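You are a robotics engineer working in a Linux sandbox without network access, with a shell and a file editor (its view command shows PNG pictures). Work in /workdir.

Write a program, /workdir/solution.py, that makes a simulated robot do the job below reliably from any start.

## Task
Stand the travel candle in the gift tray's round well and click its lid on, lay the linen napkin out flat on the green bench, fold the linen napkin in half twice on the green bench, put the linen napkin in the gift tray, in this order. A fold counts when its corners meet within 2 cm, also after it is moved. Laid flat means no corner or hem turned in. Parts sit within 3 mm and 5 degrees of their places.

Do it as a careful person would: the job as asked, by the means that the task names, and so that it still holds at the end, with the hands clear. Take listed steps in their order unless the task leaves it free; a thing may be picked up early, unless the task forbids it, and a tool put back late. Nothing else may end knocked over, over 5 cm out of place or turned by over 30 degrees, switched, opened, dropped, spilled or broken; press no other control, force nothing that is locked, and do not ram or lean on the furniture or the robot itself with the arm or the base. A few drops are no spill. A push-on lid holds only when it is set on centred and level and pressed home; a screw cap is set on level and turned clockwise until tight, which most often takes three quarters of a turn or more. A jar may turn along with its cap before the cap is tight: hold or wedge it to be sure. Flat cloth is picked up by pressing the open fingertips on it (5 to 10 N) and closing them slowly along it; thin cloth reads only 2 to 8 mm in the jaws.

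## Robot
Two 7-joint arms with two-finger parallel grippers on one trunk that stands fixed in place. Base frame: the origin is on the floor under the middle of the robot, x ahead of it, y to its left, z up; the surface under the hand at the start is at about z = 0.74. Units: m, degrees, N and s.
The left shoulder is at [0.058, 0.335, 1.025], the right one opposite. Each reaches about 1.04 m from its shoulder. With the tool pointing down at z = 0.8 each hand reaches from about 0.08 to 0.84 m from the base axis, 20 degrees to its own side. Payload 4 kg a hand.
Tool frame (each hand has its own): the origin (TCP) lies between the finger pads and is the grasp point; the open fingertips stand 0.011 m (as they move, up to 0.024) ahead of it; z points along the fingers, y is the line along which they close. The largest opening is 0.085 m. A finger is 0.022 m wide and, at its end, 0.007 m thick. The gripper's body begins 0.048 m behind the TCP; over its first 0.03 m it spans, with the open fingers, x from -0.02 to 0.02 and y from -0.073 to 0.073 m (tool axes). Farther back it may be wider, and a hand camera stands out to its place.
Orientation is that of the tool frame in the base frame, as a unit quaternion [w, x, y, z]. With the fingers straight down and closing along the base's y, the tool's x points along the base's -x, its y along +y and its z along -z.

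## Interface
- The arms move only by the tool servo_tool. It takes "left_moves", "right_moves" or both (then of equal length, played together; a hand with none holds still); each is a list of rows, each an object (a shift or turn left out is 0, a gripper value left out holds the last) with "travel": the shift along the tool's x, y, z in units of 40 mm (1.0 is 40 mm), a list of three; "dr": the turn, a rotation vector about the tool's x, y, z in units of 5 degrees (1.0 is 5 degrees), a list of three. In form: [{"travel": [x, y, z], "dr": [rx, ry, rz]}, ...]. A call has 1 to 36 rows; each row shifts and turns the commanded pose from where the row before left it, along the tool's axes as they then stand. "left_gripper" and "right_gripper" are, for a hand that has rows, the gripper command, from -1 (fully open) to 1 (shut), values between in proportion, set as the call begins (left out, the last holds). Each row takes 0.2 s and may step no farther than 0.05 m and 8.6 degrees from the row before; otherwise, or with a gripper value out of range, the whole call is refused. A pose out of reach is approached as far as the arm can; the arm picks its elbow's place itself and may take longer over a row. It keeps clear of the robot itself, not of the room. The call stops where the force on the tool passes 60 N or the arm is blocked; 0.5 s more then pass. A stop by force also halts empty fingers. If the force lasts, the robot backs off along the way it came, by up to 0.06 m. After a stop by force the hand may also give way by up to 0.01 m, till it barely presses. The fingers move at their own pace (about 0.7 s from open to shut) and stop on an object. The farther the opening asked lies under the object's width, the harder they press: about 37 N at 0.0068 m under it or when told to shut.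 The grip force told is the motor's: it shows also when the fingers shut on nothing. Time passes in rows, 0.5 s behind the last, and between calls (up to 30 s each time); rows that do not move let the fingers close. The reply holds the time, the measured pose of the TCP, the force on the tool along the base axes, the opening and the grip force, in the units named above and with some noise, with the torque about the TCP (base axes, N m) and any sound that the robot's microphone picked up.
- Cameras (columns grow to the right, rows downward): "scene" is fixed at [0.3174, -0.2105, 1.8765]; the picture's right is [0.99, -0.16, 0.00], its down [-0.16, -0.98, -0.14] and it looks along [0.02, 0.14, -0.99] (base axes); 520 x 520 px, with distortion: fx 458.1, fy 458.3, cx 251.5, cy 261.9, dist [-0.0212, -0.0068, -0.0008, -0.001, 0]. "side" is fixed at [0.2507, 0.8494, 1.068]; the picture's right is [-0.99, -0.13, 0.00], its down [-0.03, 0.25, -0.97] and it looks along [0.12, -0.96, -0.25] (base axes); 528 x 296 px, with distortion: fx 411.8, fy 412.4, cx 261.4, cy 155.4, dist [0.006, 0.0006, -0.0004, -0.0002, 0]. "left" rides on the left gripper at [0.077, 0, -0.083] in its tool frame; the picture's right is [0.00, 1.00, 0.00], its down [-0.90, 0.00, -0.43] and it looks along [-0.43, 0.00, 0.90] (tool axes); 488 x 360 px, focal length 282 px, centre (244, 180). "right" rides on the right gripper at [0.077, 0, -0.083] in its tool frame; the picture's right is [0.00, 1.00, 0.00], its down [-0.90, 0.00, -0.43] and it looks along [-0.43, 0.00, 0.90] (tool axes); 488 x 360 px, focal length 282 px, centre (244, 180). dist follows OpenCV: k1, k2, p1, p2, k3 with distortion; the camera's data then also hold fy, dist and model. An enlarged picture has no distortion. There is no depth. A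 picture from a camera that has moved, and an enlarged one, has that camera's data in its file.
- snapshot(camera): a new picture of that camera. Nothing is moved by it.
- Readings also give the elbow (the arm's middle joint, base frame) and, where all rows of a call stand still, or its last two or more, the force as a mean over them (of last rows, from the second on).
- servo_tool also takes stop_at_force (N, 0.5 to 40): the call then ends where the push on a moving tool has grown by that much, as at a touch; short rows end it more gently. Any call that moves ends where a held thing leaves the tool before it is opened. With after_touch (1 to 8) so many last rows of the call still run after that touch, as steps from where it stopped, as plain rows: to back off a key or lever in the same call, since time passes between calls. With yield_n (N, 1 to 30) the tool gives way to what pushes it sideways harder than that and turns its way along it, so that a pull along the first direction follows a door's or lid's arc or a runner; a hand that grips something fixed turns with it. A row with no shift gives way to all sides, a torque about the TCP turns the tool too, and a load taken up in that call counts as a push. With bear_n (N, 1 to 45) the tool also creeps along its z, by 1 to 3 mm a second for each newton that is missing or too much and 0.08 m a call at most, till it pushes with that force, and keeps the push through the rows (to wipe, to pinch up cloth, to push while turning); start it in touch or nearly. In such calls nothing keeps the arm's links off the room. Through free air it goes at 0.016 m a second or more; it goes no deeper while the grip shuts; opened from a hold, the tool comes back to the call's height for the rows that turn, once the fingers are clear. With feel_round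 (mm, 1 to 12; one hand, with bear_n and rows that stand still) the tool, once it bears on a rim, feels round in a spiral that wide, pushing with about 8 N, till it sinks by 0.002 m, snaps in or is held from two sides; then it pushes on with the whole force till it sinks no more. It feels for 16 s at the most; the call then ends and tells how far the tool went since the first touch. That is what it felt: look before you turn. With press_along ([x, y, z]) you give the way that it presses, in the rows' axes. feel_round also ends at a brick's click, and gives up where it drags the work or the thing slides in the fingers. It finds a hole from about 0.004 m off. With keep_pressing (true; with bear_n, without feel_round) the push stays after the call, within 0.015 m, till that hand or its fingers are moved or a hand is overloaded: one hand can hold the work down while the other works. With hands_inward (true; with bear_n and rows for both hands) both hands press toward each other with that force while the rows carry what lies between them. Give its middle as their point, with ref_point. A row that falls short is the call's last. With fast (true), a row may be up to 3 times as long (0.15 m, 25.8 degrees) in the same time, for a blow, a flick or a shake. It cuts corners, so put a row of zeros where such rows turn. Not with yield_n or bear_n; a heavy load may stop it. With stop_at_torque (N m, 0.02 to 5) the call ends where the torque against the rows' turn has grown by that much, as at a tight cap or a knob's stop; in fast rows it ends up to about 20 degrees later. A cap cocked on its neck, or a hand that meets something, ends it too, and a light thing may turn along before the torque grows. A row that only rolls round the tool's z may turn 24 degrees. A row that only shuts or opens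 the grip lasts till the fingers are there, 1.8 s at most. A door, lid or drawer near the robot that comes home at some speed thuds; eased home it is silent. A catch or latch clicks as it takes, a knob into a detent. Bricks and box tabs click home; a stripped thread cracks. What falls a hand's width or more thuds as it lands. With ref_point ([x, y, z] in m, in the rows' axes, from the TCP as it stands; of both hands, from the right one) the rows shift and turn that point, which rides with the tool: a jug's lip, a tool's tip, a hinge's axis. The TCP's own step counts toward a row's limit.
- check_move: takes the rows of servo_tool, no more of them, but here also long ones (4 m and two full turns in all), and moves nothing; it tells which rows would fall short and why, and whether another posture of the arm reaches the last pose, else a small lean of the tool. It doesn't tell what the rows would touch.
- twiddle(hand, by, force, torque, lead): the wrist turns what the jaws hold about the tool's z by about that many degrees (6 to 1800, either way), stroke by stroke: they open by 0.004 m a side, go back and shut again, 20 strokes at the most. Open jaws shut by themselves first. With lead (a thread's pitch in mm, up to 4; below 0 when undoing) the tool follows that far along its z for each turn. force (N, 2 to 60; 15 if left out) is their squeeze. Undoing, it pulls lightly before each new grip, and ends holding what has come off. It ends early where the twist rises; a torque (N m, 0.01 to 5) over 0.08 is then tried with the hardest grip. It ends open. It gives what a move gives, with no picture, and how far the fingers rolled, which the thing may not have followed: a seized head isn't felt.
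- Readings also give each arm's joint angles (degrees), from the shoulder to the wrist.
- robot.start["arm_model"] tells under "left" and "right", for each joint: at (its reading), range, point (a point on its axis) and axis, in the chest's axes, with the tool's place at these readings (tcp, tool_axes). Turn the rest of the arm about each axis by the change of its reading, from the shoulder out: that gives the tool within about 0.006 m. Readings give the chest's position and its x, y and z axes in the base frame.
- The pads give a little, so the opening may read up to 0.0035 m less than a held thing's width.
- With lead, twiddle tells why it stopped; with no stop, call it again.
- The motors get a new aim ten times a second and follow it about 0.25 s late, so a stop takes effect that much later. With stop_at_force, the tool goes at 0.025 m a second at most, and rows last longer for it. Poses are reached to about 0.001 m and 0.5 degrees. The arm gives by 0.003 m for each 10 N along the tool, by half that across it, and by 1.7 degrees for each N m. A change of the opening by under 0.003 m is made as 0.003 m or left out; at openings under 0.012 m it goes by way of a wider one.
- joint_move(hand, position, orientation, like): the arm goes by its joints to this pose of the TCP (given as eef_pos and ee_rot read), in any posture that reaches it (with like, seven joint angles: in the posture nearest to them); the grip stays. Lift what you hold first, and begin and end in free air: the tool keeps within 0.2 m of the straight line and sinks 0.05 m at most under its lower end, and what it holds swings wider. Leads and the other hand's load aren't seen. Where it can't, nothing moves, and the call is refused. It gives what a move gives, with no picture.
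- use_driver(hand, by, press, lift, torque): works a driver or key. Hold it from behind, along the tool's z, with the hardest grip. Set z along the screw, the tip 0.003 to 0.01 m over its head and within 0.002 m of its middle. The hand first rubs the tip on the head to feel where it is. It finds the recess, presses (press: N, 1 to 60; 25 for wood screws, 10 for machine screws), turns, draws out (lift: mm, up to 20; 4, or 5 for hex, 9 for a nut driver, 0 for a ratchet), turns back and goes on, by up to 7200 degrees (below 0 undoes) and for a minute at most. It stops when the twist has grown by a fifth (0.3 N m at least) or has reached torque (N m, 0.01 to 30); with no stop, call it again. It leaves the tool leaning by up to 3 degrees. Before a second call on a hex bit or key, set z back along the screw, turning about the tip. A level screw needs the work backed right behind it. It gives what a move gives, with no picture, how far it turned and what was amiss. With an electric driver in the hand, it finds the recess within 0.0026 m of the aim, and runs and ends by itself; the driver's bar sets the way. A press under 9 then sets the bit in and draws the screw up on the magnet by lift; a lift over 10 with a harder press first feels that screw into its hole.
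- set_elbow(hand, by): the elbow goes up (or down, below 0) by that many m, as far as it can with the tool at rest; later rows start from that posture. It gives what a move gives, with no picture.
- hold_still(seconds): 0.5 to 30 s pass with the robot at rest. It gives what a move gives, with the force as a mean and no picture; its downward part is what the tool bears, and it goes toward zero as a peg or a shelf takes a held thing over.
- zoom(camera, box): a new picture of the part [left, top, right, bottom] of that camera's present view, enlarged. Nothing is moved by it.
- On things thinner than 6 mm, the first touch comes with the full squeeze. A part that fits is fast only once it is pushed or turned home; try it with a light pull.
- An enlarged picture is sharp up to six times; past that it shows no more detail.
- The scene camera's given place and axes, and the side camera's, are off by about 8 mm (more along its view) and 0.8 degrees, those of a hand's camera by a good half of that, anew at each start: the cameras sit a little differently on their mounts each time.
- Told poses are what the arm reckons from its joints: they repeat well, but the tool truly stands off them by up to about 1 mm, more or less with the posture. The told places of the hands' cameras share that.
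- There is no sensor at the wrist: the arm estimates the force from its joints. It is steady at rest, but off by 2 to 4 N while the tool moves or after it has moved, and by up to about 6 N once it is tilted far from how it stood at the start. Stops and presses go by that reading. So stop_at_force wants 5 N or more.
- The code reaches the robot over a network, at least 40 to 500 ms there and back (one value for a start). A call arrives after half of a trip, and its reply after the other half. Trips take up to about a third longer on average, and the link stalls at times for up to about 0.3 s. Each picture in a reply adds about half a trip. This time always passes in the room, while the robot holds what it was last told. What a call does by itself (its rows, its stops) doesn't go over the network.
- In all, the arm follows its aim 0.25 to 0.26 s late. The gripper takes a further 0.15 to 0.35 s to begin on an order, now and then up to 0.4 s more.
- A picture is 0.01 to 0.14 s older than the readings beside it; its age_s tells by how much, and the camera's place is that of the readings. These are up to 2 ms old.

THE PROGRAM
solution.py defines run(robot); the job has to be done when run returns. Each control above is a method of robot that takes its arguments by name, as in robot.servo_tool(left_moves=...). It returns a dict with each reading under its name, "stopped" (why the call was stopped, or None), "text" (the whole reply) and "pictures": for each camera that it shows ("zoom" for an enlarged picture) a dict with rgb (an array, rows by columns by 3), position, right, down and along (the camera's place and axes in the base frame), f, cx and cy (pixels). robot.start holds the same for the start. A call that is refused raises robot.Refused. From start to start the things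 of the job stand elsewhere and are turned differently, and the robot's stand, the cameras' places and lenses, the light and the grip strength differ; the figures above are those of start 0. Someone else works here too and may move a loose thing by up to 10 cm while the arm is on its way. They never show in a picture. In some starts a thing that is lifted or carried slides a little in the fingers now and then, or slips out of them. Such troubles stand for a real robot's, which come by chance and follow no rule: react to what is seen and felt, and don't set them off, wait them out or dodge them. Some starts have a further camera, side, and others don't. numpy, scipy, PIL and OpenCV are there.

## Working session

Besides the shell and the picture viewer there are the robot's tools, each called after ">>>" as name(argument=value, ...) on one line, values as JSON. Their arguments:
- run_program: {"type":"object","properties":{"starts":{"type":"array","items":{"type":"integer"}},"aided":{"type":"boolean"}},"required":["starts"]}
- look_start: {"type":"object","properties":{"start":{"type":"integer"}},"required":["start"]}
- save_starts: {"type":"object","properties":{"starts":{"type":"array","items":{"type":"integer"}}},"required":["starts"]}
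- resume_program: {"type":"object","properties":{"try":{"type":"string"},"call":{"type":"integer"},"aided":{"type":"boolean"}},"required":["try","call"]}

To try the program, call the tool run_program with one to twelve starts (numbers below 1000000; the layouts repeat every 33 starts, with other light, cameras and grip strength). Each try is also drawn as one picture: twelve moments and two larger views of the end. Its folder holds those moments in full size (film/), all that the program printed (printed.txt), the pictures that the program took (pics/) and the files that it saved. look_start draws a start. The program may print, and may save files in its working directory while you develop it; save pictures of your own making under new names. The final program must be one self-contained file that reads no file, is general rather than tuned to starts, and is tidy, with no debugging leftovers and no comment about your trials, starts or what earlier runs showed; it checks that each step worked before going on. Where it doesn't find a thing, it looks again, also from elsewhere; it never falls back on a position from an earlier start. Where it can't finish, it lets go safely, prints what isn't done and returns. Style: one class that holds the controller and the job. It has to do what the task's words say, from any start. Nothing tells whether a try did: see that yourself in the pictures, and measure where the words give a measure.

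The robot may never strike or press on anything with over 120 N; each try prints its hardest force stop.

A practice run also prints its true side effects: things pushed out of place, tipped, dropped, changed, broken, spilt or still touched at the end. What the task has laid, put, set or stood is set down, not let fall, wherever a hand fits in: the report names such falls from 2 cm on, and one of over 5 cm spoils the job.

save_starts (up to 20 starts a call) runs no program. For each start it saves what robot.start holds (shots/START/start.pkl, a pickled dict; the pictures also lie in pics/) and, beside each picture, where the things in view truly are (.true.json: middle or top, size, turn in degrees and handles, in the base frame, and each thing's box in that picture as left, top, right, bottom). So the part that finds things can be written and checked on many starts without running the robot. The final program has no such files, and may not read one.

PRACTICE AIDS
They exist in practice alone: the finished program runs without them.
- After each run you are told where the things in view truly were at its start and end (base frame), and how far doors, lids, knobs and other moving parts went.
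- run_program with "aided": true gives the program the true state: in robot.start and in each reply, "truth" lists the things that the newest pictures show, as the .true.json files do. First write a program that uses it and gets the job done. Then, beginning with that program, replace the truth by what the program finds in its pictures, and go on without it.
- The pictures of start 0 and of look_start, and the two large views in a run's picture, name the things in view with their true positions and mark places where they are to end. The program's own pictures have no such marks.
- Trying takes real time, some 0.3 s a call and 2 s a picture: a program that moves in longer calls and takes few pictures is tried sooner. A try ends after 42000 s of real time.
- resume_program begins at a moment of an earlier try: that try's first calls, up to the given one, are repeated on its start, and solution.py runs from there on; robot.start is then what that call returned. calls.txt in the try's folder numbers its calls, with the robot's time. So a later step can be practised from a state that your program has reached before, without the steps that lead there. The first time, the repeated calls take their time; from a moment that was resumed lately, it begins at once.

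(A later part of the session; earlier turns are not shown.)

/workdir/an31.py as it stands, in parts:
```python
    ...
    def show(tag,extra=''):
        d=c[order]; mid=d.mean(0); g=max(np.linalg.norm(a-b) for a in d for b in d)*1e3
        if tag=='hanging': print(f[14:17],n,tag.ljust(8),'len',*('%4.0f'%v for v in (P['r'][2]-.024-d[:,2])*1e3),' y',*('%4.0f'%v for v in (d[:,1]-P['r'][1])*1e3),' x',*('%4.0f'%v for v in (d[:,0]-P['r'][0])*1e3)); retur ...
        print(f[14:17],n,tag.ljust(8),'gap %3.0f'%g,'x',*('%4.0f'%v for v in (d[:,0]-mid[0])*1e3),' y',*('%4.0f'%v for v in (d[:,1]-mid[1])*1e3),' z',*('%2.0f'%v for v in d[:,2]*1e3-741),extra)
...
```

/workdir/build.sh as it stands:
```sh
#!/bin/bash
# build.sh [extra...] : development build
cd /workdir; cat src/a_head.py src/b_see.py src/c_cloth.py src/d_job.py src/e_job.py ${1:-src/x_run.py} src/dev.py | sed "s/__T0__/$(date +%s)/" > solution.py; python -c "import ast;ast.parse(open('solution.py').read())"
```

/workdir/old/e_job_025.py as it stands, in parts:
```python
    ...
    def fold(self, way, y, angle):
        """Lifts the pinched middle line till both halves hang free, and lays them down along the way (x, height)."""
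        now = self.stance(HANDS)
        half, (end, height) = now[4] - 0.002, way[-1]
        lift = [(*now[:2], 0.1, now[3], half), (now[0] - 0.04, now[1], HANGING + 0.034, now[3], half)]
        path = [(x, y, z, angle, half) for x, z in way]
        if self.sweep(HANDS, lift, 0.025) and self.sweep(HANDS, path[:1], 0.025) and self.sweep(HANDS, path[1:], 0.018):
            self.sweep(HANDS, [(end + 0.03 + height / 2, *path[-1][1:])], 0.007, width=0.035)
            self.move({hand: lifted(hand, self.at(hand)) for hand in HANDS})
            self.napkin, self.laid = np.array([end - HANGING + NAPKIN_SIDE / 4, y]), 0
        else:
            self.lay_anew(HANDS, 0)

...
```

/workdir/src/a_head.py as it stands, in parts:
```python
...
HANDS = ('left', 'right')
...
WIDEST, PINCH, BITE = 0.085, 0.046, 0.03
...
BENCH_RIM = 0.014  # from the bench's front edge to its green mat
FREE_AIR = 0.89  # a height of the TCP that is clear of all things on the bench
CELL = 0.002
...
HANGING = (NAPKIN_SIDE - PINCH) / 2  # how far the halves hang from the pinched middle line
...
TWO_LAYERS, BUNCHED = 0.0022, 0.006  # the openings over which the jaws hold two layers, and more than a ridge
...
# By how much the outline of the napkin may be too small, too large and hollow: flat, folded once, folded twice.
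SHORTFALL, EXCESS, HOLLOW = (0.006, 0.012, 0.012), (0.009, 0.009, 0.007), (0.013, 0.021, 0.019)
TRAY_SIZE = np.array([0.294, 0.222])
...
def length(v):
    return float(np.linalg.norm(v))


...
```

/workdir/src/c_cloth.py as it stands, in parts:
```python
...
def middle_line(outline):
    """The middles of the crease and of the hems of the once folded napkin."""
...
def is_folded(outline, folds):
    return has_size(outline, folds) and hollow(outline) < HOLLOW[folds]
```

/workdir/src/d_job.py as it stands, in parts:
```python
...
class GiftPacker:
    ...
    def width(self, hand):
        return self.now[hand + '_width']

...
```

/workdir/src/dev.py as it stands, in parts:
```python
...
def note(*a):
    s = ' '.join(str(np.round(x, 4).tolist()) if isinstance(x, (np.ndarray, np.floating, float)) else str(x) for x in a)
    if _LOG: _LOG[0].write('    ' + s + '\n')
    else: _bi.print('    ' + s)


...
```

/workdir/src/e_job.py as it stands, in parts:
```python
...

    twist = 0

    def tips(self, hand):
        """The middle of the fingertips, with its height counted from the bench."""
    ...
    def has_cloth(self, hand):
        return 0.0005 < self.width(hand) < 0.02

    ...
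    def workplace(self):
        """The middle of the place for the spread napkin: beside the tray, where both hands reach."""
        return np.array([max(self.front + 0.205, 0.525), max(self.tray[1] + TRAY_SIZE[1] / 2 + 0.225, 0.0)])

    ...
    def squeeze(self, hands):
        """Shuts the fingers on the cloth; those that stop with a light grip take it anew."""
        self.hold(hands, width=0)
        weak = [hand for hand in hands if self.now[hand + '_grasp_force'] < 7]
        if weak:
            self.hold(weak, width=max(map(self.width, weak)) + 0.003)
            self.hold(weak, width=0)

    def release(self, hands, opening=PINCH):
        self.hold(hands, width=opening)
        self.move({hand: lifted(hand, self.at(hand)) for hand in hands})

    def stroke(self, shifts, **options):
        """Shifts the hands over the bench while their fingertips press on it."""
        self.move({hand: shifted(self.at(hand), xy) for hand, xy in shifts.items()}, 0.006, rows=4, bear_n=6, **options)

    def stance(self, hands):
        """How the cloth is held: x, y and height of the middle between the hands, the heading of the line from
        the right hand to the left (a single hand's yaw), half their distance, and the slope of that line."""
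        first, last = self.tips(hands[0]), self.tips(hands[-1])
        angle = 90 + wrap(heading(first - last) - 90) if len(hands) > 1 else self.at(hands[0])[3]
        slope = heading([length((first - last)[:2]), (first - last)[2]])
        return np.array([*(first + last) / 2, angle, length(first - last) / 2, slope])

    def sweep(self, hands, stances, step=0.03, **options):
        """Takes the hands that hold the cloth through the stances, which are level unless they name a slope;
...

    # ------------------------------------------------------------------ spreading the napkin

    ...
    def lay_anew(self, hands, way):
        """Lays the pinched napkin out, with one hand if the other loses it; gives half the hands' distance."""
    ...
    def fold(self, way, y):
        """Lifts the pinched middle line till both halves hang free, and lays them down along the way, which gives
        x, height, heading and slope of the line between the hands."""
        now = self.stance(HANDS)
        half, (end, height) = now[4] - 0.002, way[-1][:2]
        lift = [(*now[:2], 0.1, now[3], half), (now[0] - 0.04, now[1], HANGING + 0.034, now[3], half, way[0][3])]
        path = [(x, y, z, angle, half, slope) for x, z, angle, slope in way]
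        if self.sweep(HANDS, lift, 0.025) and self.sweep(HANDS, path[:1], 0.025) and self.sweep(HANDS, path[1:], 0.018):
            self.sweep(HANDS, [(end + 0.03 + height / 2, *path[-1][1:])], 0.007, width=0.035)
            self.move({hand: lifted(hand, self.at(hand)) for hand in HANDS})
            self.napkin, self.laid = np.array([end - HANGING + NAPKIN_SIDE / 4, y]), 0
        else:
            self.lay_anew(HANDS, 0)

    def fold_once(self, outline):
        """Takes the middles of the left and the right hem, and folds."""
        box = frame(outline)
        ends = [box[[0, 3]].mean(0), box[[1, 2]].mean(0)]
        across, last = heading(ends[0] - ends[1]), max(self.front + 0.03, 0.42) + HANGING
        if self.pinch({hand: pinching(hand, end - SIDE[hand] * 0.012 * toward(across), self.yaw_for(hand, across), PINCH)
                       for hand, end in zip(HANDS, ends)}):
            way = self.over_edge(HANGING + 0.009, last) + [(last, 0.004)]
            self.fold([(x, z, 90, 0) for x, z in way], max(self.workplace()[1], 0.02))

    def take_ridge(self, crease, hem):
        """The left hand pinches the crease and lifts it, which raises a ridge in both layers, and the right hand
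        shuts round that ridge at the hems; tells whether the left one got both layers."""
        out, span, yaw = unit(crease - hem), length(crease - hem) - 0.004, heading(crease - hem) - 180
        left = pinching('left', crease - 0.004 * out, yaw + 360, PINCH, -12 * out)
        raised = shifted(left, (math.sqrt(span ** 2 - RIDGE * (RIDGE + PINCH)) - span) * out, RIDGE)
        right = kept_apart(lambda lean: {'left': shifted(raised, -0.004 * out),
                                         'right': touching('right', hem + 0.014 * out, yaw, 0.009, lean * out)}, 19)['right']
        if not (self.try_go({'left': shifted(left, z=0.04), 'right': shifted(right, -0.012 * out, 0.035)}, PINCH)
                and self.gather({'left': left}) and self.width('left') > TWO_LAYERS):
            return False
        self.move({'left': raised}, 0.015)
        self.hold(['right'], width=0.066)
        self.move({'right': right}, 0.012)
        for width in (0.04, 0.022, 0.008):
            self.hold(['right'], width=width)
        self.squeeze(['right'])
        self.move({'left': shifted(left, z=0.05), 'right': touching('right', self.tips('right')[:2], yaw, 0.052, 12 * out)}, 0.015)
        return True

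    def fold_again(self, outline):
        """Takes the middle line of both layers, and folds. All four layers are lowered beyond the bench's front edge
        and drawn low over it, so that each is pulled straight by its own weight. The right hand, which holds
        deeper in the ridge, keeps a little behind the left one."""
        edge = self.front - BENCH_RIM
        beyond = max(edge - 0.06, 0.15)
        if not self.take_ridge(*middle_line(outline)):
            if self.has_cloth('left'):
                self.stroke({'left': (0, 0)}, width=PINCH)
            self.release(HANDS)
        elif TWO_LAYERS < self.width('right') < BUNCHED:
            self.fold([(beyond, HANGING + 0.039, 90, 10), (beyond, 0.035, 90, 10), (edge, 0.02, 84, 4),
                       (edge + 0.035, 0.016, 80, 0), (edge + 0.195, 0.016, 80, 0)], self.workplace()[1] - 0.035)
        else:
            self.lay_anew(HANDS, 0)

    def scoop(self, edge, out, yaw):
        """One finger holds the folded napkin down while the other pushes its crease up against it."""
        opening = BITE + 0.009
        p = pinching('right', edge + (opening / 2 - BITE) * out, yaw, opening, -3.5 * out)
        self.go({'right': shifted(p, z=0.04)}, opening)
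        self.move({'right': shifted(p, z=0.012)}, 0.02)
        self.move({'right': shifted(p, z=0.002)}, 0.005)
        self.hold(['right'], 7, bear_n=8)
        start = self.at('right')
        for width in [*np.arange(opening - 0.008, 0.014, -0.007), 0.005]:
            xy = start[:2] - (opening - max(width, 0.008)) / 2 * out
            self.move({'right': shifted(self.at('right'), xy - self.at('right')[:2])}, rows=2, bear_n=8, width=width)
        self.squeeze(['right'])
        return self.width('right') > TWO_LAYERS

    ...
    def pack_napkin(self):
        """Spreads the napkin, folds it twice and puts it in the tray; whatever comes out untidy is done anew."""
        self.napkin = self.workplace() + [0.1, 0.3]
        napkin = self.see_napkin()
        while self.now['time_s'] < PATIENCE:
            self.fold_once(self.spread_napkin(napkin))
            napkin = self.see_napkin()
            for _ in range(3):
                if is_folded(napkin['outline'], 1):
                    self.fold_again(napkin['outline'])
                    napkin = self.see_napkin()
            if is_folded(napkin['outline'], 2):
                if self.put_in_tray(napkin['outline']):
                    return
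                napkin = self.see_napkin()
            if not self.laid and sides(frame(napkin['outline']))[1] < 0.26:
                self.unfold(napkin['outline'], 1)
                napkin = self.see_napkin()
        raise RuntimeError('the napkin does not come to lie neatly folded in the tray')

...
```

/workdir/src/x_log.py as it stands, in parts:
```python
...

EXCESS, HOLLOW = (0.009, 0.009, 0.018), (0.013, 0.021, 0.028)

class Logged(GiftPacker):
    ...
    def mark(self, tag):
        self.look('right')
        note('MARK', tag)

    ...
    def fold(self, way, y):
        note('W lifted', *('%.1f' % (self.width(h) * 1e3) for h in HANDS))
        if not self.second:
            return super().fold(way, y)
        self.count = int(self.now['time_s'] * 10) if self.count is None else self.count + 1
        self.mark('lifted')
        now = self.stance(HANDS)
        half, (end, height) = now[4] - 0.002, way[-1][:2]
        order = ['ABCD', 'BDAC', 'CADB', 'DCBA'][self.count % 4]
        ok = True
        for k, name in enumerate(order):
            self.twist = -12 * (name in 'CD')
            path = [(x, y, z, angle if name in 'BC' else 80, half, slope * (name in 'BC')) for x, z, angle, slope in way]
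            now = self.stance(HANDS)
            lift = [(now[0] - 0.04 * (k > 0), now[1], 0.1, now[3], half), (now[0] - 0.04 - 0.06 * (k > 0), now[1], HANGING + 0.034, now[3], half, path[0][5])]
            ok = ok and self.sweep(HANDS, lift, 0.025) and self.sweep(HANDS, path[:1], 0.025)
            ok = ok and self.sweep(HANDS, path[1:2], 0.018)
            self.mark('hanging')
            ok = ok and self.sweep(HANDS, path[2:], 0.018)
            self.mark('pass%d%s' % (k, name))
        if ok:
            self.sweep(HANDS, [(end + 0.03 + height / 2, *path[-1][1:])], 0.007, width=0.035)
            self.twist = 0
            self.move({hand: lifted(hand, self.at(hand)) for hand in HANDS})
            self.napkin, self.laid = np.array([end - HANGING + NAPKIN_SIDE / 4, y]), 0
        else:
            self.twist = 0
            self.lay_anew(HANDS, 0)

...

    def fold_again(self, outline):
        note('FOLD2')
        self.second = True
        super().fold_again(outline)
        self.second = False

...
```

```bash
cd /workdir && cp src/e_job.py old/e_job_026.py && cp src/a_head.py old/a_head_026.py && cp src/x_log.py old/x_log_026.py && python - <<'E'
import re
p='src/e_job.py'; s=open(p).read()
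def rep(a,b):
    global s
    assert s.count(a)==1,(s.count(a),a)
    s=s.replace(a,b)
rep("    twist = 0\n\n","")
old=open('old/e_job_025.py').read()
i,j=s.index("    def stance("),s.index("    # ------------------------------------------------------------------ spreading")
k,l=old.index("    def stance("),old.index("    # ------------------------------------------------------------------ spreading")
print(old[k:l])
s=s[:i]+old[k:l]+s[j:]
rep("_grasp_force'] < 7]","_grasp_force'] < 9.5]")
rep('''which gives
        x, height, heading and slope of the line between the hands."""''','''which gives
        x, height and heading of the line between the hands."""''')
rep("now[3], half, way[0][3])]","now[3], half)]")
rep("[(x, y, z, angle, half, slope) for x, z, angle, slope in way]","[(x, y, z, angle, half) for x, z, angle in way]")
rep("[(x, z, 90, 0) for x, z in way]","[(x, z, 90) for x, z in way]")
rep("def take_ridge(self, crease, hem):","def take_ridge(self, crease, hem, inset):")
rep("length(crease - hem) - 0.004, heading","length(crease - hem) - inset, heading")
rep("crease - 0.004 * out, yaw + 360","crease - inset * out, yaw + 360")
i,j=s.index("    def fold_again("),s.index("    def scoop(")
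s=s[:i]+'''    def low_over_edge(self):
        """The way (x, height, heading) that lowers four layers beyond the bench's front edge and draws them low
        over it, so that each is pulled straight by its own weight. Where the gap to the robot's stand is narrow,
        the hands sway till all hems have dropped into it. The right hand, which holds deeper, keeps a little behind."""
        edge = self.front - BENCH_RIM
        middle, sway = max(edge - 0.06, (STAND_EDGE + edge) / 2 + 0.008), np.interp(edge - STAND_EDGE, [0.03, 0.12], [0.045, 0])
        lowering = [(middle + (-1) ** k * sway, z, 90) for k, z in enumerate(np.linspace(HANGING - 0.004, 0.086, 9))]
        return [(middle + sway, HANGING + 0.039, 90), *lowering, (middle, 0.075, 90), (middle, 0.035, 90),
                (edge, 0.02, 84), (edge + 0.035, 0.016, 77), (edge + 0.195, 0.016, 77)]

    def fold_again(self, outline, inset):
        """Takes the middle line of both layers, the left hand so far in from the crease, and folds."""
        if not self.take_ridge(*middle_line(outline), inset):
            if self.has_cloth('left'):
                self.stroke({'left': (0, 0)}, width=PINCH)
            self.release(HANDS)
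        elif TWO_LAYERS < self.width('right') < BUNCHED:
            self.fold(self.low_over_edge(), self.workplace()[1] - 0.035)
        else:
            self.lay_anew(HANDS, 0)

'''+s[j:]
rep('''            for _ in range(3):
                if is_folded(napkin['outline'], 1):
                    self.fold_again(napkin['outline'])''','''            for inset in (0.0105, 0.008, 0.005):
                if is_folded(napkin['outline'], 1):
                    self.fold_again(napkin['outline'], inset)''')
open(p,'w').write(s)
p='src/a_head.py'; s=open(p).read()
rep("(0.006, 0.012, 0.012), (0.009, 0.009, 0.007)","(0.006, 0.012, 0.005), (0.009, 0.009, 0.0095)")
rep("FREE_AIR = 0.89","STAND_EDGE = 0.16  # how far the robot's own stand, which is level with the bench, reaches ahead\nFREE_AIR = 0.89")
open(p,'w').write(s)
E
cat h2.py | head -80
```

```text
    def stance(self, hands):
        """How the cloth is held: x, y and height of the middle between the hands, the heading of the line from
        the right hand to the left (a single hand's yaw), and half their distance."""
        first, last = self.tips(hands[0]), self.tips(hands[-1])
        angle = 90 + wrap(heading(first - last) - 90) if len(hands) > 1 else self.at(hands[0])[3]
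        return np.array([*(first + last) / 2, angle, length((first - last)[:2]) / 2])

    def sweep(self, hands, stances, step=0.03, **options):
        """Takes the hands that hold the cloth through the stances, and tells whether they all still have it."""
        stances = [self.stance(hands), *map(np.array, stances)]
        steps = np.vstack([np.linspace(a, b, 7)[1:] for a, b in zip(stances, stances[1:])])
        start, paths = {hand: SIDE[hand] * self.at(hand)[3] for hand in hands}, {hand: [] for hand in hands}
        for x, y, z, angle, half in steps:
            yaws = {hand: SIDE[hand] * np.clip(yaw + SIDE[hand] * (angle - stances[0][3]), min(yaw, 50), max(yaw, 290))
                    for hand, yaw in start.items()}
            lean, way = [np.interp(x, [0.12, 0.31], [-35, 0]), 0], toward(angle)
            poses = kept_apart(lambda splay: {
                h: touching(h, [x, y] + SIDE[h] * half * way, yaws[h], z, lean - SIDE[h] * splay * way) for h in hands},
                np.interp(half, [0.08, 0.11], [10, 0]) * (len(hands) - 1))
            for hand in hands:
                paths[hand].append(poses[hand])
        self.move(paths, step, **options)
        return all(self.has_cloth(hand) for hand in hands)


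import sys; sys.path.insert(0,'/workdir')
from cv import *
from st import groups
from fake import G,Fake,load
J=G['GiftPacker']
def outl(run,i): return pickle.load(open(f'ds/{run}.pkl','rb'))[i]['napkin']
def rect(c,a,b,t=0):
    pts=grid_around(c,.3,.0015,0); d=pts[...,:2]-c; o=trace((abs(d@toward(t))<a/2)&(abs(d@toward(t+90))<b/2),pts); return {'outline':o,'red':np.zeros(len(o),bool),'whole':True}
FRONT=float(sys.argv[1]); TY=float(sys.argv[2]); X=max(FRONT+.205,.525); Y=max(TY+.336,0); V=int(sys.argv[3])
def cal(s): s.front=FRONT; s.well=np.array([FRONT+.08,TY]); s.tray=s.well+[.111,0]; s.tray_axis=np.array([-1.,0])
J.stand_candle=cal
for n in ('locate_tray','close_candle'): setattr(J,n,lambda s:None)
J.see_napkin=lambda s:seq.pop(0); J.look=lambda s,h:True
G['project']=lambda v,p:np.ones((4,2))*50; Fake.zoom=lambda s,**k:s.r
G['find_newcomer']=lambda *a:rect((FRONT+.224,TY),.17,.17)['outline']
o=Fake.servo_tool
def st_(s,**k):
    r=o(s,**k)
    for h in HANDS: r[h+'_width']=max(r[h+'_width'],0.004); r[h+'_grasp_force']=20*(r[h+'_width']<0.005)
    ps={h:job_at(r,h) for h in HANDS}
    if V: print({a.replace('_moves','').replace('_gripper','G'):(len(b) if 'moves' in a else round(b,2)) for a,b in k.items()},*[np.round(ps[h],3) for h in HANDS if h+'_moves' in k],'gap %.3f'%gap(*[arm_balls(h,ps[h]) for h in HANDS]))
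    r['time_s']+=float(sys.argv[4]); return r
Fake.thing=lambda s,n:None
Fake.servo_tool=st_
def job_at(r,h):
    j=J.__new__(J); j.now=r; return j.at(h)
st=load('008_start2')[0][2]
F=lambda:[rect((X,Y),.336,.336),rect((FRONT+.122,max(Y,.02)),.172,.338,3),rect((FRONT+.14,Y-.035),.17,.17,3)]
seq=F()+F() if V else [outl('008_start28',0),outl('012_start27',2),outl('013_start5',7),outl('013_start5',7),outl('013_start5',7)]+F()[:2]+[rect((FRONT+.122,max(Y,.02)),.17,.19,3)]+F()+F()
try: G['_run'](Fake(st))
except IndexError: print('end')
```

```bash
cd /workdir && python - <<'E'
p='src/x_log.py'; s=open(p).read()
def rep(a,b):
    global s
    assert s.count(a)==1,(s.count(a),a)
    s=s.replace(a,b)
rep("EXCESS, HOLLOW = (0.009, 0.009, 0.018), (0.013, 0.021, 0.028)","EXCESS, HOLLOW = (0.009, 0.009, 0.014), (0.013, 0.021, 0.024)")
i,j=s.index("        self.count = int("),s.index("        if ok:")
s=s[:i]+'''        self.mark('lifted')
        now = self.stance(HANDS)
        half, (end, height) = now[4] - 0.002, way[-1][:2]
        ok, middle = True, way[-4][0]
        for k, (name, sway, last) in enumerate((('A', 1, 77), ('B', 0.6, 85), ('C', 1, 70))):
            path = [(middle + (x - middle) * sway if i < len(way) - 4 else x, y, z, 90 + (angle - 90) * (90 - last) / 13, half)
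                    for i, (x, z, angle) in enumerate(way)]
            if k == 2:
                path = [(*p[:3], 90 + (p[3] - 90) * (13 / 20 if int(self.now['time_s']) % 2 else 1), half) for p in path]
                name = 'C%.0f' % path[-1][3]
            now = self.stance(HANDS)
            lift = [(now[0] - 0.04 * (k > 0), now[1], 0.1, now[3], half), (now[0] - 0.04 - 0.06 * (k > 0), now[1], HANGING + 0.034, now[3], half)]
            ok = ok and self.sweep(HANDS, lift, 0.025) and self.sweep(HANDS, path[:1], 0.025)
            if k == 0:
                self.mark('free')
            ok = ok and self.sweep(HANDS, path[1:-3], 0.018)
            self.mark('hanging')
            ok = ok and self.sweep(HANDS, path[-3:], 0.018)
            self.mark('pass%d%s' % (k, name))
'''+s[j:]
s=s.replace("            self.twist = 0\n","")
rep("def fold_again(self, outline):\n        note('FOLD2')","def fold_again(self, outline, inset):\n        note('FOLD2', inset)")
rep("super().fold_again(outline)","super().fold_again(outline, inset)")
open(p,'w').write(s)
p='an31.py'; s=open(p).read()
rep("if tag=='hanging':","if tag in('hanging','free'):")
open(p,'w').write(s)
E
./build.sh src/x_log.py && python h2.py 0.204 -0.485 1 0.1 2>&1 | cut -c1-190 | sed -n 18,75p
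```

```text
{'left': 27, 'right': 27} [  0.566   0.173   0.768 270.      0.     -0.   ] [   0.566   -0.133    0.768 -270.       0.       0.   ] gap 0.182
{'left': 5, 'right': 5, 'leftG': 0.18, 'rightG': 0.18} [  0.598   0.173   0.768 270.      0.     -0.   ] [   0.598   -0.133    0.768 -270.       0.       0.   ] gap 0.182
{'left': 3, 'right': 3} [  0.598   0.173   0.89  270.      0.     -0.   ] [   0.598   -0.133    0.89  -270.       0.       0.   ] gap 0.182
    MINUTES 0.0175
    SEE
    STATE [172, 338] h2 a0.057 None None []
    FOLD2 0.0105
{'left': 2, 'right': 2, 'leftG': -0.08, 'rightG': -0.08} [  0.396   0.024   0.809 182.99  -11.984  -0.626] [   0.235    0.015    0.811 -177.01    18.974    0.991] gap 0.073
{'left': 2} [  0.396   0.024   0.775 182.99  -11.984  -0.626] gap 0.080
{'left': 1} [  0.396   0.024   0.769 182.99  -11.984  -0.626] gap 0.082
{'left': 6, 'bear_n': 8} [  0.396   0.024   0.769 182.99  -11.984  -0.626] gap 0.082
{'left': 2, 'bear_n': 8, 'leftG': 0.88} [  0.396   0.024   0.769 182.99  -11.984  -0.626] gap 0.082
{'left': 1, 'leftG': 1.0} [  0.396   0.024   0.769 182.99  -11.984  -0.626] gap 0.082
    W 4.0/20
    MARK pinched
{'left': 7} [  0.356   0.022   0.854 182.99  -11.984  -0.626] gap 0.039
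{'right': 1, 'rightG': -0.55} [   0.235    0.015    0.811 -177.01    18.974    0.991] gap 0.039
    MARK tent
{'right': 4} [   0.247    0.016    0.776 -177.01    18.974    0.991] gap 0.029
{'right': 1, 'rightG': 0.06} [   0.247    0.016    0.776 -177.01    18.974    0.991] gap 0.029
{'right': 1, 'rightG': 0.48} [   0.247    0.016    0.776 -177.01    18.974    0.991] gap 0.029
{'right': 1, 'rightG': 0.81} [   0.247    0.016    0.776 -177.01    18.974    0.991] gap 0.029
{'right': 1, 'rightG': 1.0} [   0.247    0.016    0.776 -177.01    18.974    0.991] gap 0.029
    W 4.0/20
{'left': 4, 'right': 4} [  0.396   0.024   0.819 182.99  -11.984  -0.626] [   0.249    0.016    0.818 -177.01    11.984    0.626] gap 0.044
    W lifted 4.0 4.0
    MARK lifted
{'left': 6, 'right': 6} [  0.355   0.023   0.947 182.99  -15.052  -0.522] [   0.214    0.016    0.945 -177.01     4.921    0.522] gap 0.031
{'left': 14, 'right': 14} [  0.234   0.035   0.95  270.    -15.105 -10.   ] [  0.234  -0.105   0.95  -90.    -15.105  10.   ] gap 0.030
    MARK free
{'left': 36, 'right': 36} [  0.158   0.035   0.855 270.    -30.191 -10.   ] [  0.158  -0.105   0.855 -90.    -30.191  10.   ] gap 0.027
{'left': 9, 'right': 9} [  0.193   0.035   0.799 270.    -23.395 -10.   ] [  0.193  -0.105   0.799 -90.    -23.395  10.   ] gap 0.028
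    MARK hanging
{'left': 12, 'right': 12} [  0.401   0.034   0.782 257.     -2.25   -9.744] [   0.369   -0.104    0.782 -103.       2.25     9.744] gap 0.032
    MARK pass0A
{'left': 8, 'right': 8} [  0.303   0.034   0.946 257.     -6.855  -9.744] [   0.271   -0.104    0.946 -103.      -2.356    9.744] gap 0.031
{'left': 4, 'right': 4} [  0.218   0.035   0.95  270.    -18.421 -10.   ] [  0.218  -0.105   0.95  -90.    -18.421  10.   ] gap 0.029
{'left': 29, 'right': 29} [  0.193   0.035   0.799 270.    -23.395 -10.   ] [  0.193  -0.105   0.799 -90.    -23.395  10.   ] gap 0.028
    MARK hanging
{'left': 12, 'right': 12} [  0.391   0.035   0.782 265.     -0.872  -9.962] [  0.379  -0.105   0.782 -95.      0.872   9.962] gap 0.032
    MARK pass1B
{'left': 8, 'right': 8} [  0.293   0.035   0.946 265.     -5.477  -9.962] [  0.281  -0.105   0.946 -95.     -3.734   9.962] gap 0.031
{'left': 3, 'right': 3} [  0.234   0.035   0.95  270.    -15.105 -10.   ] [  0.234  -0.105   0.95  -90.    -15.105  10.   ] gap 0.030
{'left': 36, 'right': 36} [  0.158   0.035   0.855 270.    -30.191 -10.   ] [  0.158  -0.105   0.855 -90.    -30.191  10.   ] gap 0.027
{'left': 9, 'right': 9} [  0.193   0.035   0.799 270.    -23.395 -10.   ] [  0.193  -0.105   0.799 -90.    -23.395  10.   ] gap 0.028
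    MARK hanging
{'left': 12, 'right': 12} [  0.401   0.034   0.782 257.     -2.25   -9.744] [   0.369   -0.104    0.782 -103.       2.25     9.744] gap 0.032
    MARK pass2C77
{'left': 6, 'right': 6, 'leftG': 0.18, 'rightG': 0.18} [  0.439   0.034   0.782 257.     -2.25   -9.744] [   0.407   -0.104    0.782 -103.       2.25     9.744] gap 0.032
{'left': 3, 'right': 3} [  0.439   0.034   0.89  257.     -2.25   -9.744] [   0.407   -0.104    0.89  -103.       2.25     9.744] gap 0.032
    MINUTES 0.0202
    SEE
    STATE [170, 170] h2 a0.028 None None []
{'right': 1, 'rightG': -1.0} [   0.398   -0.485    1.    -180.      10.       0.   ] gap 0.578
{'right': 2, 'rightG': 0.08} [  0.419  -0.031   0.808 -86.987  -3.495  -0.184] gap 0.308
{'right': 2} [  0.419  -0.031   0.78  -86.987  -3.495  -0.184] gap 0.321
{'right': 2} [  0.419  -0.031   0.77  -86.987  -3.495  -0.184] gap 0.324
{'right': 7, 'bear_n': 8} [  0.419  -0.031   0.77  -86.987  -3.495  -0.184] gap 0.324
```

```bash
cd /workdir && ./build.sh src/x_log.py && grep -n "^T0\|^PATIENCE" solution.py
```

```text
30:PATIENCE = 3300  # s after which no new attempt is begun
1375:PATIENCE = 1300
1376:T0 = 1798845244
```

>>> run_program(starts=[860,862,870,889,893,895,903,922,858,866,871,873], aided=true)

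```text
start 860: the program ran to its end; ended at 1156 s after 424 calls; force stops 0; side effects: none; picture: runs/027_start860/film.png
truly, at the start (base frame, m): travel candle middle [0.353, 0.21, 0.76], turned 171.0 degrees; travel candle lid middle [0.355, 0.299, 0.746], turned 153.0 degrees; linen napkin middle [0.499, 0.081, 0.761], its own corners [[0.392, 0.116, 0.741], [0.439, 0.006, 0.741], [0.476, -0.009, 0.757], [0.62, 0.16, 0.741]], 26% lying open; green bench top [0.544, -0.15, 0.74], turned -90.0 degrees; gift tray top [0.432, -0.485, 0.745], turned -90.0 degrees; gift tray middle [0.399, -0.485, 0.752], turned -90.0 degrees
truly, at the end (base frame, m): travel candle middle [0.288, -0.486, 0.768], turned 120.0 degrees; travel candle lid middle [0.288, -0.486, 0.784], turned 153.0 degrees; linen napkin middle [0.579, -0.01, 0.742], its own corners [[0.746, 0.161, 0.741], [0.416, 0.151, 0.741], [0.415, -0.175, 0.745], [0.728, -0.16, 0.748]], 99% lying open; green bench top [0.544, -0.15, 0.74], turned -90.0 degrees; gift tray top [0.432, -0.485, 0.745], turned -90.0 degrees
Stopped: the napkin does not come to lie flat. Not done: lay the napkin flat, fold it twice and put it in the tray.

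start 862: the program ran to its end; ended at 1319 s after 499 calls; force stops 0; side effects: none; picture: runs/027_start862/film.png
truly, at the start (base frame, m): travel candle middle [0.446, 0.29, 0.76], turned 139.0 degrees; travel candle lid middle [0.265, 0.137, 0.746], turned 127.0 degrees; linen napkin middle [0.51, 0.181, 0.761], its own corners [[0.397, 0.195, 0.741], [0.469, 0.098, 0.741], [0.484, 0.106, 0.747], [0.611, 0.28, 0.741]], 27% lying open; green bench top [0.544, -0.1, 0.74], turned -90.0 degrees; gift tray top [0.432, -0.435, 0.745], turned -90.0 degrees; gift tray middle [0.399, -0.435, 0.752], turned -90.0 degrees
truly, at the end (base frame, m): travel candle middle [0.288, -0.435, 0.768], turned 124.0 degrees; travel candle lid middle [0.288, -0.435, 0.784], turned 76.0 degrees; linen napkin middle [0.58, -0.007, 0.741], its own corners [[0.418, 0.155, 0.741], [0.744, 0.159, 0.742], [0.75, -0.173, 0.744], [0.43, -0.157, 0.757]], 100% lying open; green bench top [0.544, -0.1, 0.74], turned -90.0 degrees; gift tray top [0.432, -0.435, 0.745], turned -90.0 degrees
Stopped: the napkin does not come to lie flat. Not done: lay the napkin flat, fold it twice and put it in the tray.

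start 870: the program ran to its end; ended at 1262 s after 553 calls; force stops 0; side effects: none; picture: runs/027_start870/film.png
truly, at the start (base frame, m): travel candle middle [0.268, 0.21, 0.76], turned 13.0 degrees; travel candle lid middle [0.429, 0.365, 0.746], turned 50.0 degrees; linen napkin middle [0.504, 0.224, 0.762], its own corners [[0.413, 0.261, 0.746], [0.47, 0.149, 0.741], [0.48, 0.164, 0.761], [0.592, 0.338, 0.741]], 21% lying open; green bench top [0.544, -0.05, 0.74], turned -90.0 degrees; gift tray top [0.432, -0.385, 0.745], turned -90.0 degrees; gift tray middle [0.399, -0.385, 0.752], turned -90.0 degrees; short pink pillar candle middle [0.802, 0.517, 0.775], turned -75.0 degrees
truly, at the end (base frame, m): travel candle middle [0.288, -0.386, 0.768], turned -37.0 degrees; travel candle lid middle [0.288, -0.386, 0.784], turned 50.0 degrees; linen napkin middle [0.424, -0.375, 0.748], its own corners [[0.353, -0.296, 0.746], [0.345, -0.298, 0.755], [0.345, -0.298, 0.754], [0.353, -0.293, 0.749]], 27% lying open; green bench top [0.544, -0.05, 0.74], turned -90.0 degrees; gift tray top [0.432, -0.385, 0.745], turned -90.0 degrees; gift tray middle [0.399, -0.385, 0.752], turned -90.0 degrees
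The candle stands closed in the well, and the napkin lies folded in the tray.

start 889: the program ran to its end; ended at 1234 s after 549 calls; force stops 0; side effects: none; picture: runs/027_start889/film.png
truly, at the start (base frame, m): travel candle middle [0.329, 0.199, 0.76], turned -57.0 degrees; travel candle lid middle [0.352, 0.021, 0.746], turned -162.0 degrees; linen napkin middle [0.508, 0.269, 0.76], its own corners [[0.393, 0.287, 0.751], [0.475, 0.204, 0.741], [0.493, 0.17, 0.749], [0.563, 0.378, 0.741]], 26% lying open; green bench top [0.544, -0.05, 0.74], turned -90.0 degrees; gift tray top [0.432, -0.385, 0.745], turned -90.0 degrees; gift tray middle [0.399, -0.385, 0.752], turned -90.0 degrees
truly, at the end (base frame, m): travel candle middle [0.288, -0.387, 0.768], turned -107.0 degrees; travel candle lid middle [0.288, -0.387, 0.784], turned 149.0 degrees; linen napkin middle [0.427, -0.375, 0.749], its own corners [[0.353, -0.294, 0.75], [0.356, -0.289, 0.746], [0.373, -0.304, 0.746], [0.364, -0.301, 0.764]], 26% lying open; green bench top [0.544, -0.05, 0.74], turned -90.0 degrees; gift tray top [0.432, -0.385, 0.745], turned -90.0 degrees; gift tray middle [0.399, -0.385, 0.752], turned -90.0 degrees
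The candle stands closed in the well, and the napkin lies folded in the tray.

start 893: the program ran to its end; ended at 1151 s after 494 calls; force stops 0; side effects: none; picture: runs/027_start893/film.png
truly, at the start (base frame, m): travel candle middle [0.353, 0.21, 0.76], turned 171.0 degrees; travel candle lid middle [0.355, 0.299, 0.746], turned 153.0 degrees; linen napkin middle [0.499, 0.08, 0.761], its own corners [[0.392, 0.116, 0.741], [0.439, 0.006, 0.741], [0.476, -0.009, 0.757], [0.62, 0.159, 0.741]], 26% lying open; green bench top [0.544, -0.15, 0.74], turned -90.0 degrees; gift tray top [0.432, -0.485, 0.745], turned -90.0 degrees
truly, at the end (base frame, m): travel candle middle [0.288, -0.485, 0.768], turned 136.0 degrees; travel candle lid middle [0.288, -0.485, 0.784], turned 112.0 degrees; linen napkin middle [0.6, -0.004, 0.744], its own corners [[0.434, -0.16, 0.749], [0.746, -0.175, 0.741], [0.75, 0.15, 0.741], [0.466, 0.158, 0.75]], 86% lying open; green bench top [0.544, -0.15, 0.74], turned -90.0 degrees; gift tray top [0.432, -0.485, 0.745], turned -90.0 degrees
Stopped: the napkin does not come to lie flat. Not done: lay the napkin flat, fold it twice and put it in the tray.

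start 895: the program ran to its end; ended at 1362 s after 595 calls; force stops 0; side effects: none; picture: runs/027_start895/film.png
truly, at the start (base frame, m): travel candle middle [0.446, 0.29, 0.76], turned 139.0 degrees; travel candle lid middle [0.265, 0.137, 0.746], turned 127.0 degrees; linen napkin middle [0.51, 0.181, 0.761], its own corners [[0.397, 0.195, 0.741], [0.469, 0.098, 0.741], [0.484, 0.106, 0.747], [0.611, 0.28, 0.741]], 27% lying open; green bench top [0.544, -0.1, 0.74], turned -90.0 degrees; gift tray top [0.432, -0.435, 0.745], turned -90.0 degrees; gift tray middle [0.399, -0.435, 0.752], turned -90.0 degrees
truly, at the end (base frame, m): travel candle middle [0.289, -0.435, 0.768], turned 123.0 degrees; travel candle lid middle [0.289, -0.435, 0.784], turned 30.0 degrees; linen napkin middle [0.647, -0.017, 0.744], its own corners [[0.792, -0.067, 0.769], [0.538, -0.087, 0.741], [0.51, -0.105, 0.741], [0.755, -0.062, 0.751]], 42% lying open; green bench top [0.544, -0.1, 0.74], turned -90.0 degrees; gift tray top [0.432, -0.435, 0.745], turned -90.0 degrees
Stopped: the napkin does not come to lie neatly folded in the tray. Not done: lay the napkin flat, fold it twice and put it in the tray.

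start 903: the program ran to its end; ended at 1293 s after 510 calls; force stops 0; side effects: none; picture: runs/027_start903/film.png
truly, at the start (base frame, m): travel candle middle [0.268, 0.21, 0.76], turned 13.0 degrees; travel candle lid middle [0.429, 0.365, 0.746], turned 50.0 degrees; linen napkin middle [0.504, 0.224, 0.762], its own corners [[0.413, 0.261, 0.746], [0.47, 0.149, 0.741], [0.48, 0.164, 0.761], [0.592, 0.338, 0.741]], 21% lying open; green bench top [0.544, -0.05, 0.74], turned -90.0 degrees; gift tray top [0.432, -0.385, 0.745], turned -90.0 degrees; gift tray middle [0.399, -0.385, 0.752], turned -90.0 degrees
truly, at the end (base frame, m): travel candle middle [0.288, -0.383, 0.768], turned -37.0 degrees; travel candle lid middle [0.288, -0.383, 0.784], turned 51.0 degrees; linen napkin middle [0.503, 0.012, 0.741], its own corners [[0.333, -0.154, 0.741], [0.668, -0.155, 0.742], [0.668, 0.176, 0.741], [0.364, 0.159, 0.756]], 99% lying open; green bench top [0.544, -0.05, 0.74], turned -90.0 degrees; gift tray top [0.432, -0.384, 0.745], turned -90.0 degrees; gift tray middle [0.399, -0.384, 0.752], turned -90.0 degrees
Stopped: the napkin does not come to lie flat. Not done: lay the napkin flat, fold it twice and put it in the tray.

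start 922: the program ran to its end; ended at 946 s after 414 calls; force stops 0; side effects: none; picture: runs/027_start922/film.png
truly, at the start (base frame, m): travel candle middle [0.329, 0.199, 0.76], turned -57.0 degrees; travel candle lid middle [0.352, 0.021, 0.746], turned -162.0 degrees; linen napkin middle [0.508, 0.269, 0.76], its own corners [[0.393, 0.287, 0.751], [0.475, 0.204, 0.741], [0.493, 0.17, 0.749], [0.563, 0.378, 0.741]], 26% lying open; green bench top [0.544, -0.05, 0.74], turned -90.0 degrees; gift tray top [0.432, -0.385, 0.745], turned -90.0 degrees; gift tray middle [0.399, -0.385, 0.752], turned -90.0 degrees
truly, at the end (base frame, m): travel candle middle [0.288, -0.386, 0.768], turned -103.0 degrees; travel candle lid middle [0.288, -0.386, 0.784], turned 147.0 degrees; linen napkin middle [0.685, -0.015, 0.746], its own corners [[0.652, -0.103, 0.744], [0.611, -0.093, 0.742], [0.602, -0.1, 0.741], [0.64, -0.104, 0.741]], 25% lying open; green bench top [0.544, -0.05, 0.74], turned -90.0 degrees; gift tray top [0.432, -0.385, 0.745], turned -90.0 degrees
Stopped: the right hand does not get where it should. Not done: lay the napkin flat, fold it twice and put it in the tray.

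start 858: the program ran to its end; ended at 1072 s after 465 calls; force stops 0; side effects: none; picture: runs/027_start858/film.png
truly, at the start (base frame, m): travel candle middle [0.363, 0.326, 0.76], turned 180.0 degrees; travel candle lid middle [0.359, 0.156, 0.746], turned 144.0 degrees; linen napkin middle [0.574, 0.155, 0.767], its own corners [[0.489, 0.206, 0.744], [0.516, 0.095, 0.741], [0.524, 0.097, 0.741], [0.669, 0.236, 0.741]], 20% lying open; green bench top [0.594, -0.1, 0.74], turned -90.0 degrees; gift tray top [0.482, -0.435, 0.745], turned -90.0 degrees; short pink pillar candle middle [0.852, 0.467, 0.775], turned -75.0 degrees; gift tray middle [0.449, -0.435, 0.752], turned -90.0 degrees
truly, at the end (base frame, m): travel candle middle [0.339, -0.434, 0.768], turned -176.0 degrees; travel candle lid middle [0.339, -0.434, 0.784], turned 95.0 degrees; linen napkin middle [0.58, -0.007, 0.741], its own corners [[0.42, -0.182, 0.741], [0.75, -0.14, 0.741], [0.745, 0.157, 0.741], [0.417, 0.151, 0.75]], 96% lying open; green bench top [0.594, -0.1, 0.74], turned -90.0 degrees; gift tray top [0.482, -0.435, 0.745], turned -90.0 degrees
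Stopped: the napkin does not come to lie flat. Not done: lay the napkin flat, fold it twice and put it in the tray.

start 866: the program ran to its end; ended at 1263 s after 540 calls; force stops 0; side effects: none; picture: runs/027_start866/film.png
truly, at the start (base frame, m): travel candle middle [0.393, 0.324, 0.76], turned -44.0 degrees; travel candle lid middle [0.315, 0.14, 0.746], turned 135.0 degrees; linen napkin middle [0.575, 0.312, 0.767], its own corners [[0.475, 0.338, 0.753], [0.548, 0.24, 0.741], [0.557, 0.236, 0.77], [0.631, 0.428, 0.742]], 19% lying open; green bench top [0.594, 0.0, 0.74], turned -90.0 degrees; gift tray top [0.482, -0.335, 0.745], turned -90.0 degrees; gift tray middle [0.449, -0.335, 0.752], turned -90.0 degrees
truly, at the end (base frame, m): travel candle middle [0.338, -0.335, 0.768], turned -44.0 degrees; travel candle lid middle [0.338, -0.335, 0.784], turned 85.0 degrees; linen napkin middle [0.478, -0.324, 0.749], its own corners [[0.424, -0.25, 0.747], [0.409, -0.25, 0.747], [0.405, -0.245, 0.746], [0.433, -0.244, 0.747]], 25% lying open; green bench top [0.594, 0.0, 0.74], turned -90.0 degrees; gift tray top [0.482, -0.335, 0.745], turned -90.0 degrees; gift tray middle [0.449, -0.335, 0.752], turned -90.0 degrees
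The candle stands closed in the well, and the napkin lies folded in the tray.

start 871: the program ran to its end; ended at 1281 s after 545 calls; force stops 0; side effects: gift tin is still touched; picture: runs/027_start871/film.png
truly, at the start (base frame, m): travel candle middle [0.332, -0.015, 0.76], turned -84.0 degrees; travel candle lid middle [0.39, 0.228, 0.746], turned -68.0 degrees; linen napkin middle [0.552, 0.179, 0.763], its own corners [[0.451, 0.208, 0.75], [0.503, 0.11, 0.741], [0.517, 0.117, 0.741], [0.659, 0.268, 0.741]], 21% lying open; green bench top [0.594, -0.1, 0.74], turned -90.0 degrees; gift tray top [0.482, -0.435, 0.745], turned -90.0 degrees; gift tray middle [0.449, -0.435, 0.752], turned -90.0 degrees
truly, at the end (base frame, m): travel candle middle [-0.041, -0.396, 0.76], turned -128.0 degrees; travel candle lid middle [-0.041, -0.396, 0.776], turned -121.0 degrees; linen napkin middle [0.47, -0.428, 0.748], its own corners [[0.385, -0.354, 0.748], [0.389, -0.354, 0.746], [0.385, -0.355, 0.751], [0.386, -0.355, 0.75]], 26% lying open; green bench top [0.594, -0.1, 0.74], turned -90.0 degrees; gift tray top [0.458, -0.436, 0.745], turned -90.0 degrees; gift tray middle [0.425, -0.436, 0.752], turned -90.0 degrees
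The candle stands closed in the well, and the napkin lies folded in the tray.

start 873: the program ran to its end; ended at 1346 s after 639 calls; force stops 0; side effects: none; picture: runs/027_start873/film.png
truly, at the start (base frame, m): travel candle middle [0.354, 0.171, 0.76], turned -53.0 degrees; travel candle lid middle [0.352, -0.126, 0.746], turned 34.0 degrees; linen napkin middle [0.523, 0.15, 0.762], its own corners [[0.418, 0.174, 0.762], [0.484, 0.075, 0.741], [0.527, 0.095, 0.802], [0.578, 0.267, 0.746]], 22% lying open; green bench top [0.594, -0.2, 0.74], turned -90.0 degrees; gift tray top [0.482, -0.535, 0.745], turned -90.0 degrees; gift tray middle [0.449, -0.535, 0.752], turned -90.0 degrees
truly, at the end (base frame, m): travel candle middle [0.338, -0.535, 0.768], turned -104.0 degrees; travel candle lid middle [0.338, -0.535, 0.784], turned -15.0 degrees; linen napkin middle [0.476, -0.523, 0.748], its own corners [[0.402, -0.445, 0.746], [0.407, -0.444, 0.746], [0.396, -0.443, 0.746], [0.399, -0.445, 0.747]], 25% lying open; green bench top [0.594, -0.2, 0.74], turned -90.0 degrees; gift tray top [0.482, -0.535, 0.745], turned -90.0 degrees; gift tray middle [0.449, -0.535, 0.752], turned -90.0 degrees
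The candle stands closed in the well, and the napkin lies folded in the tray.
```

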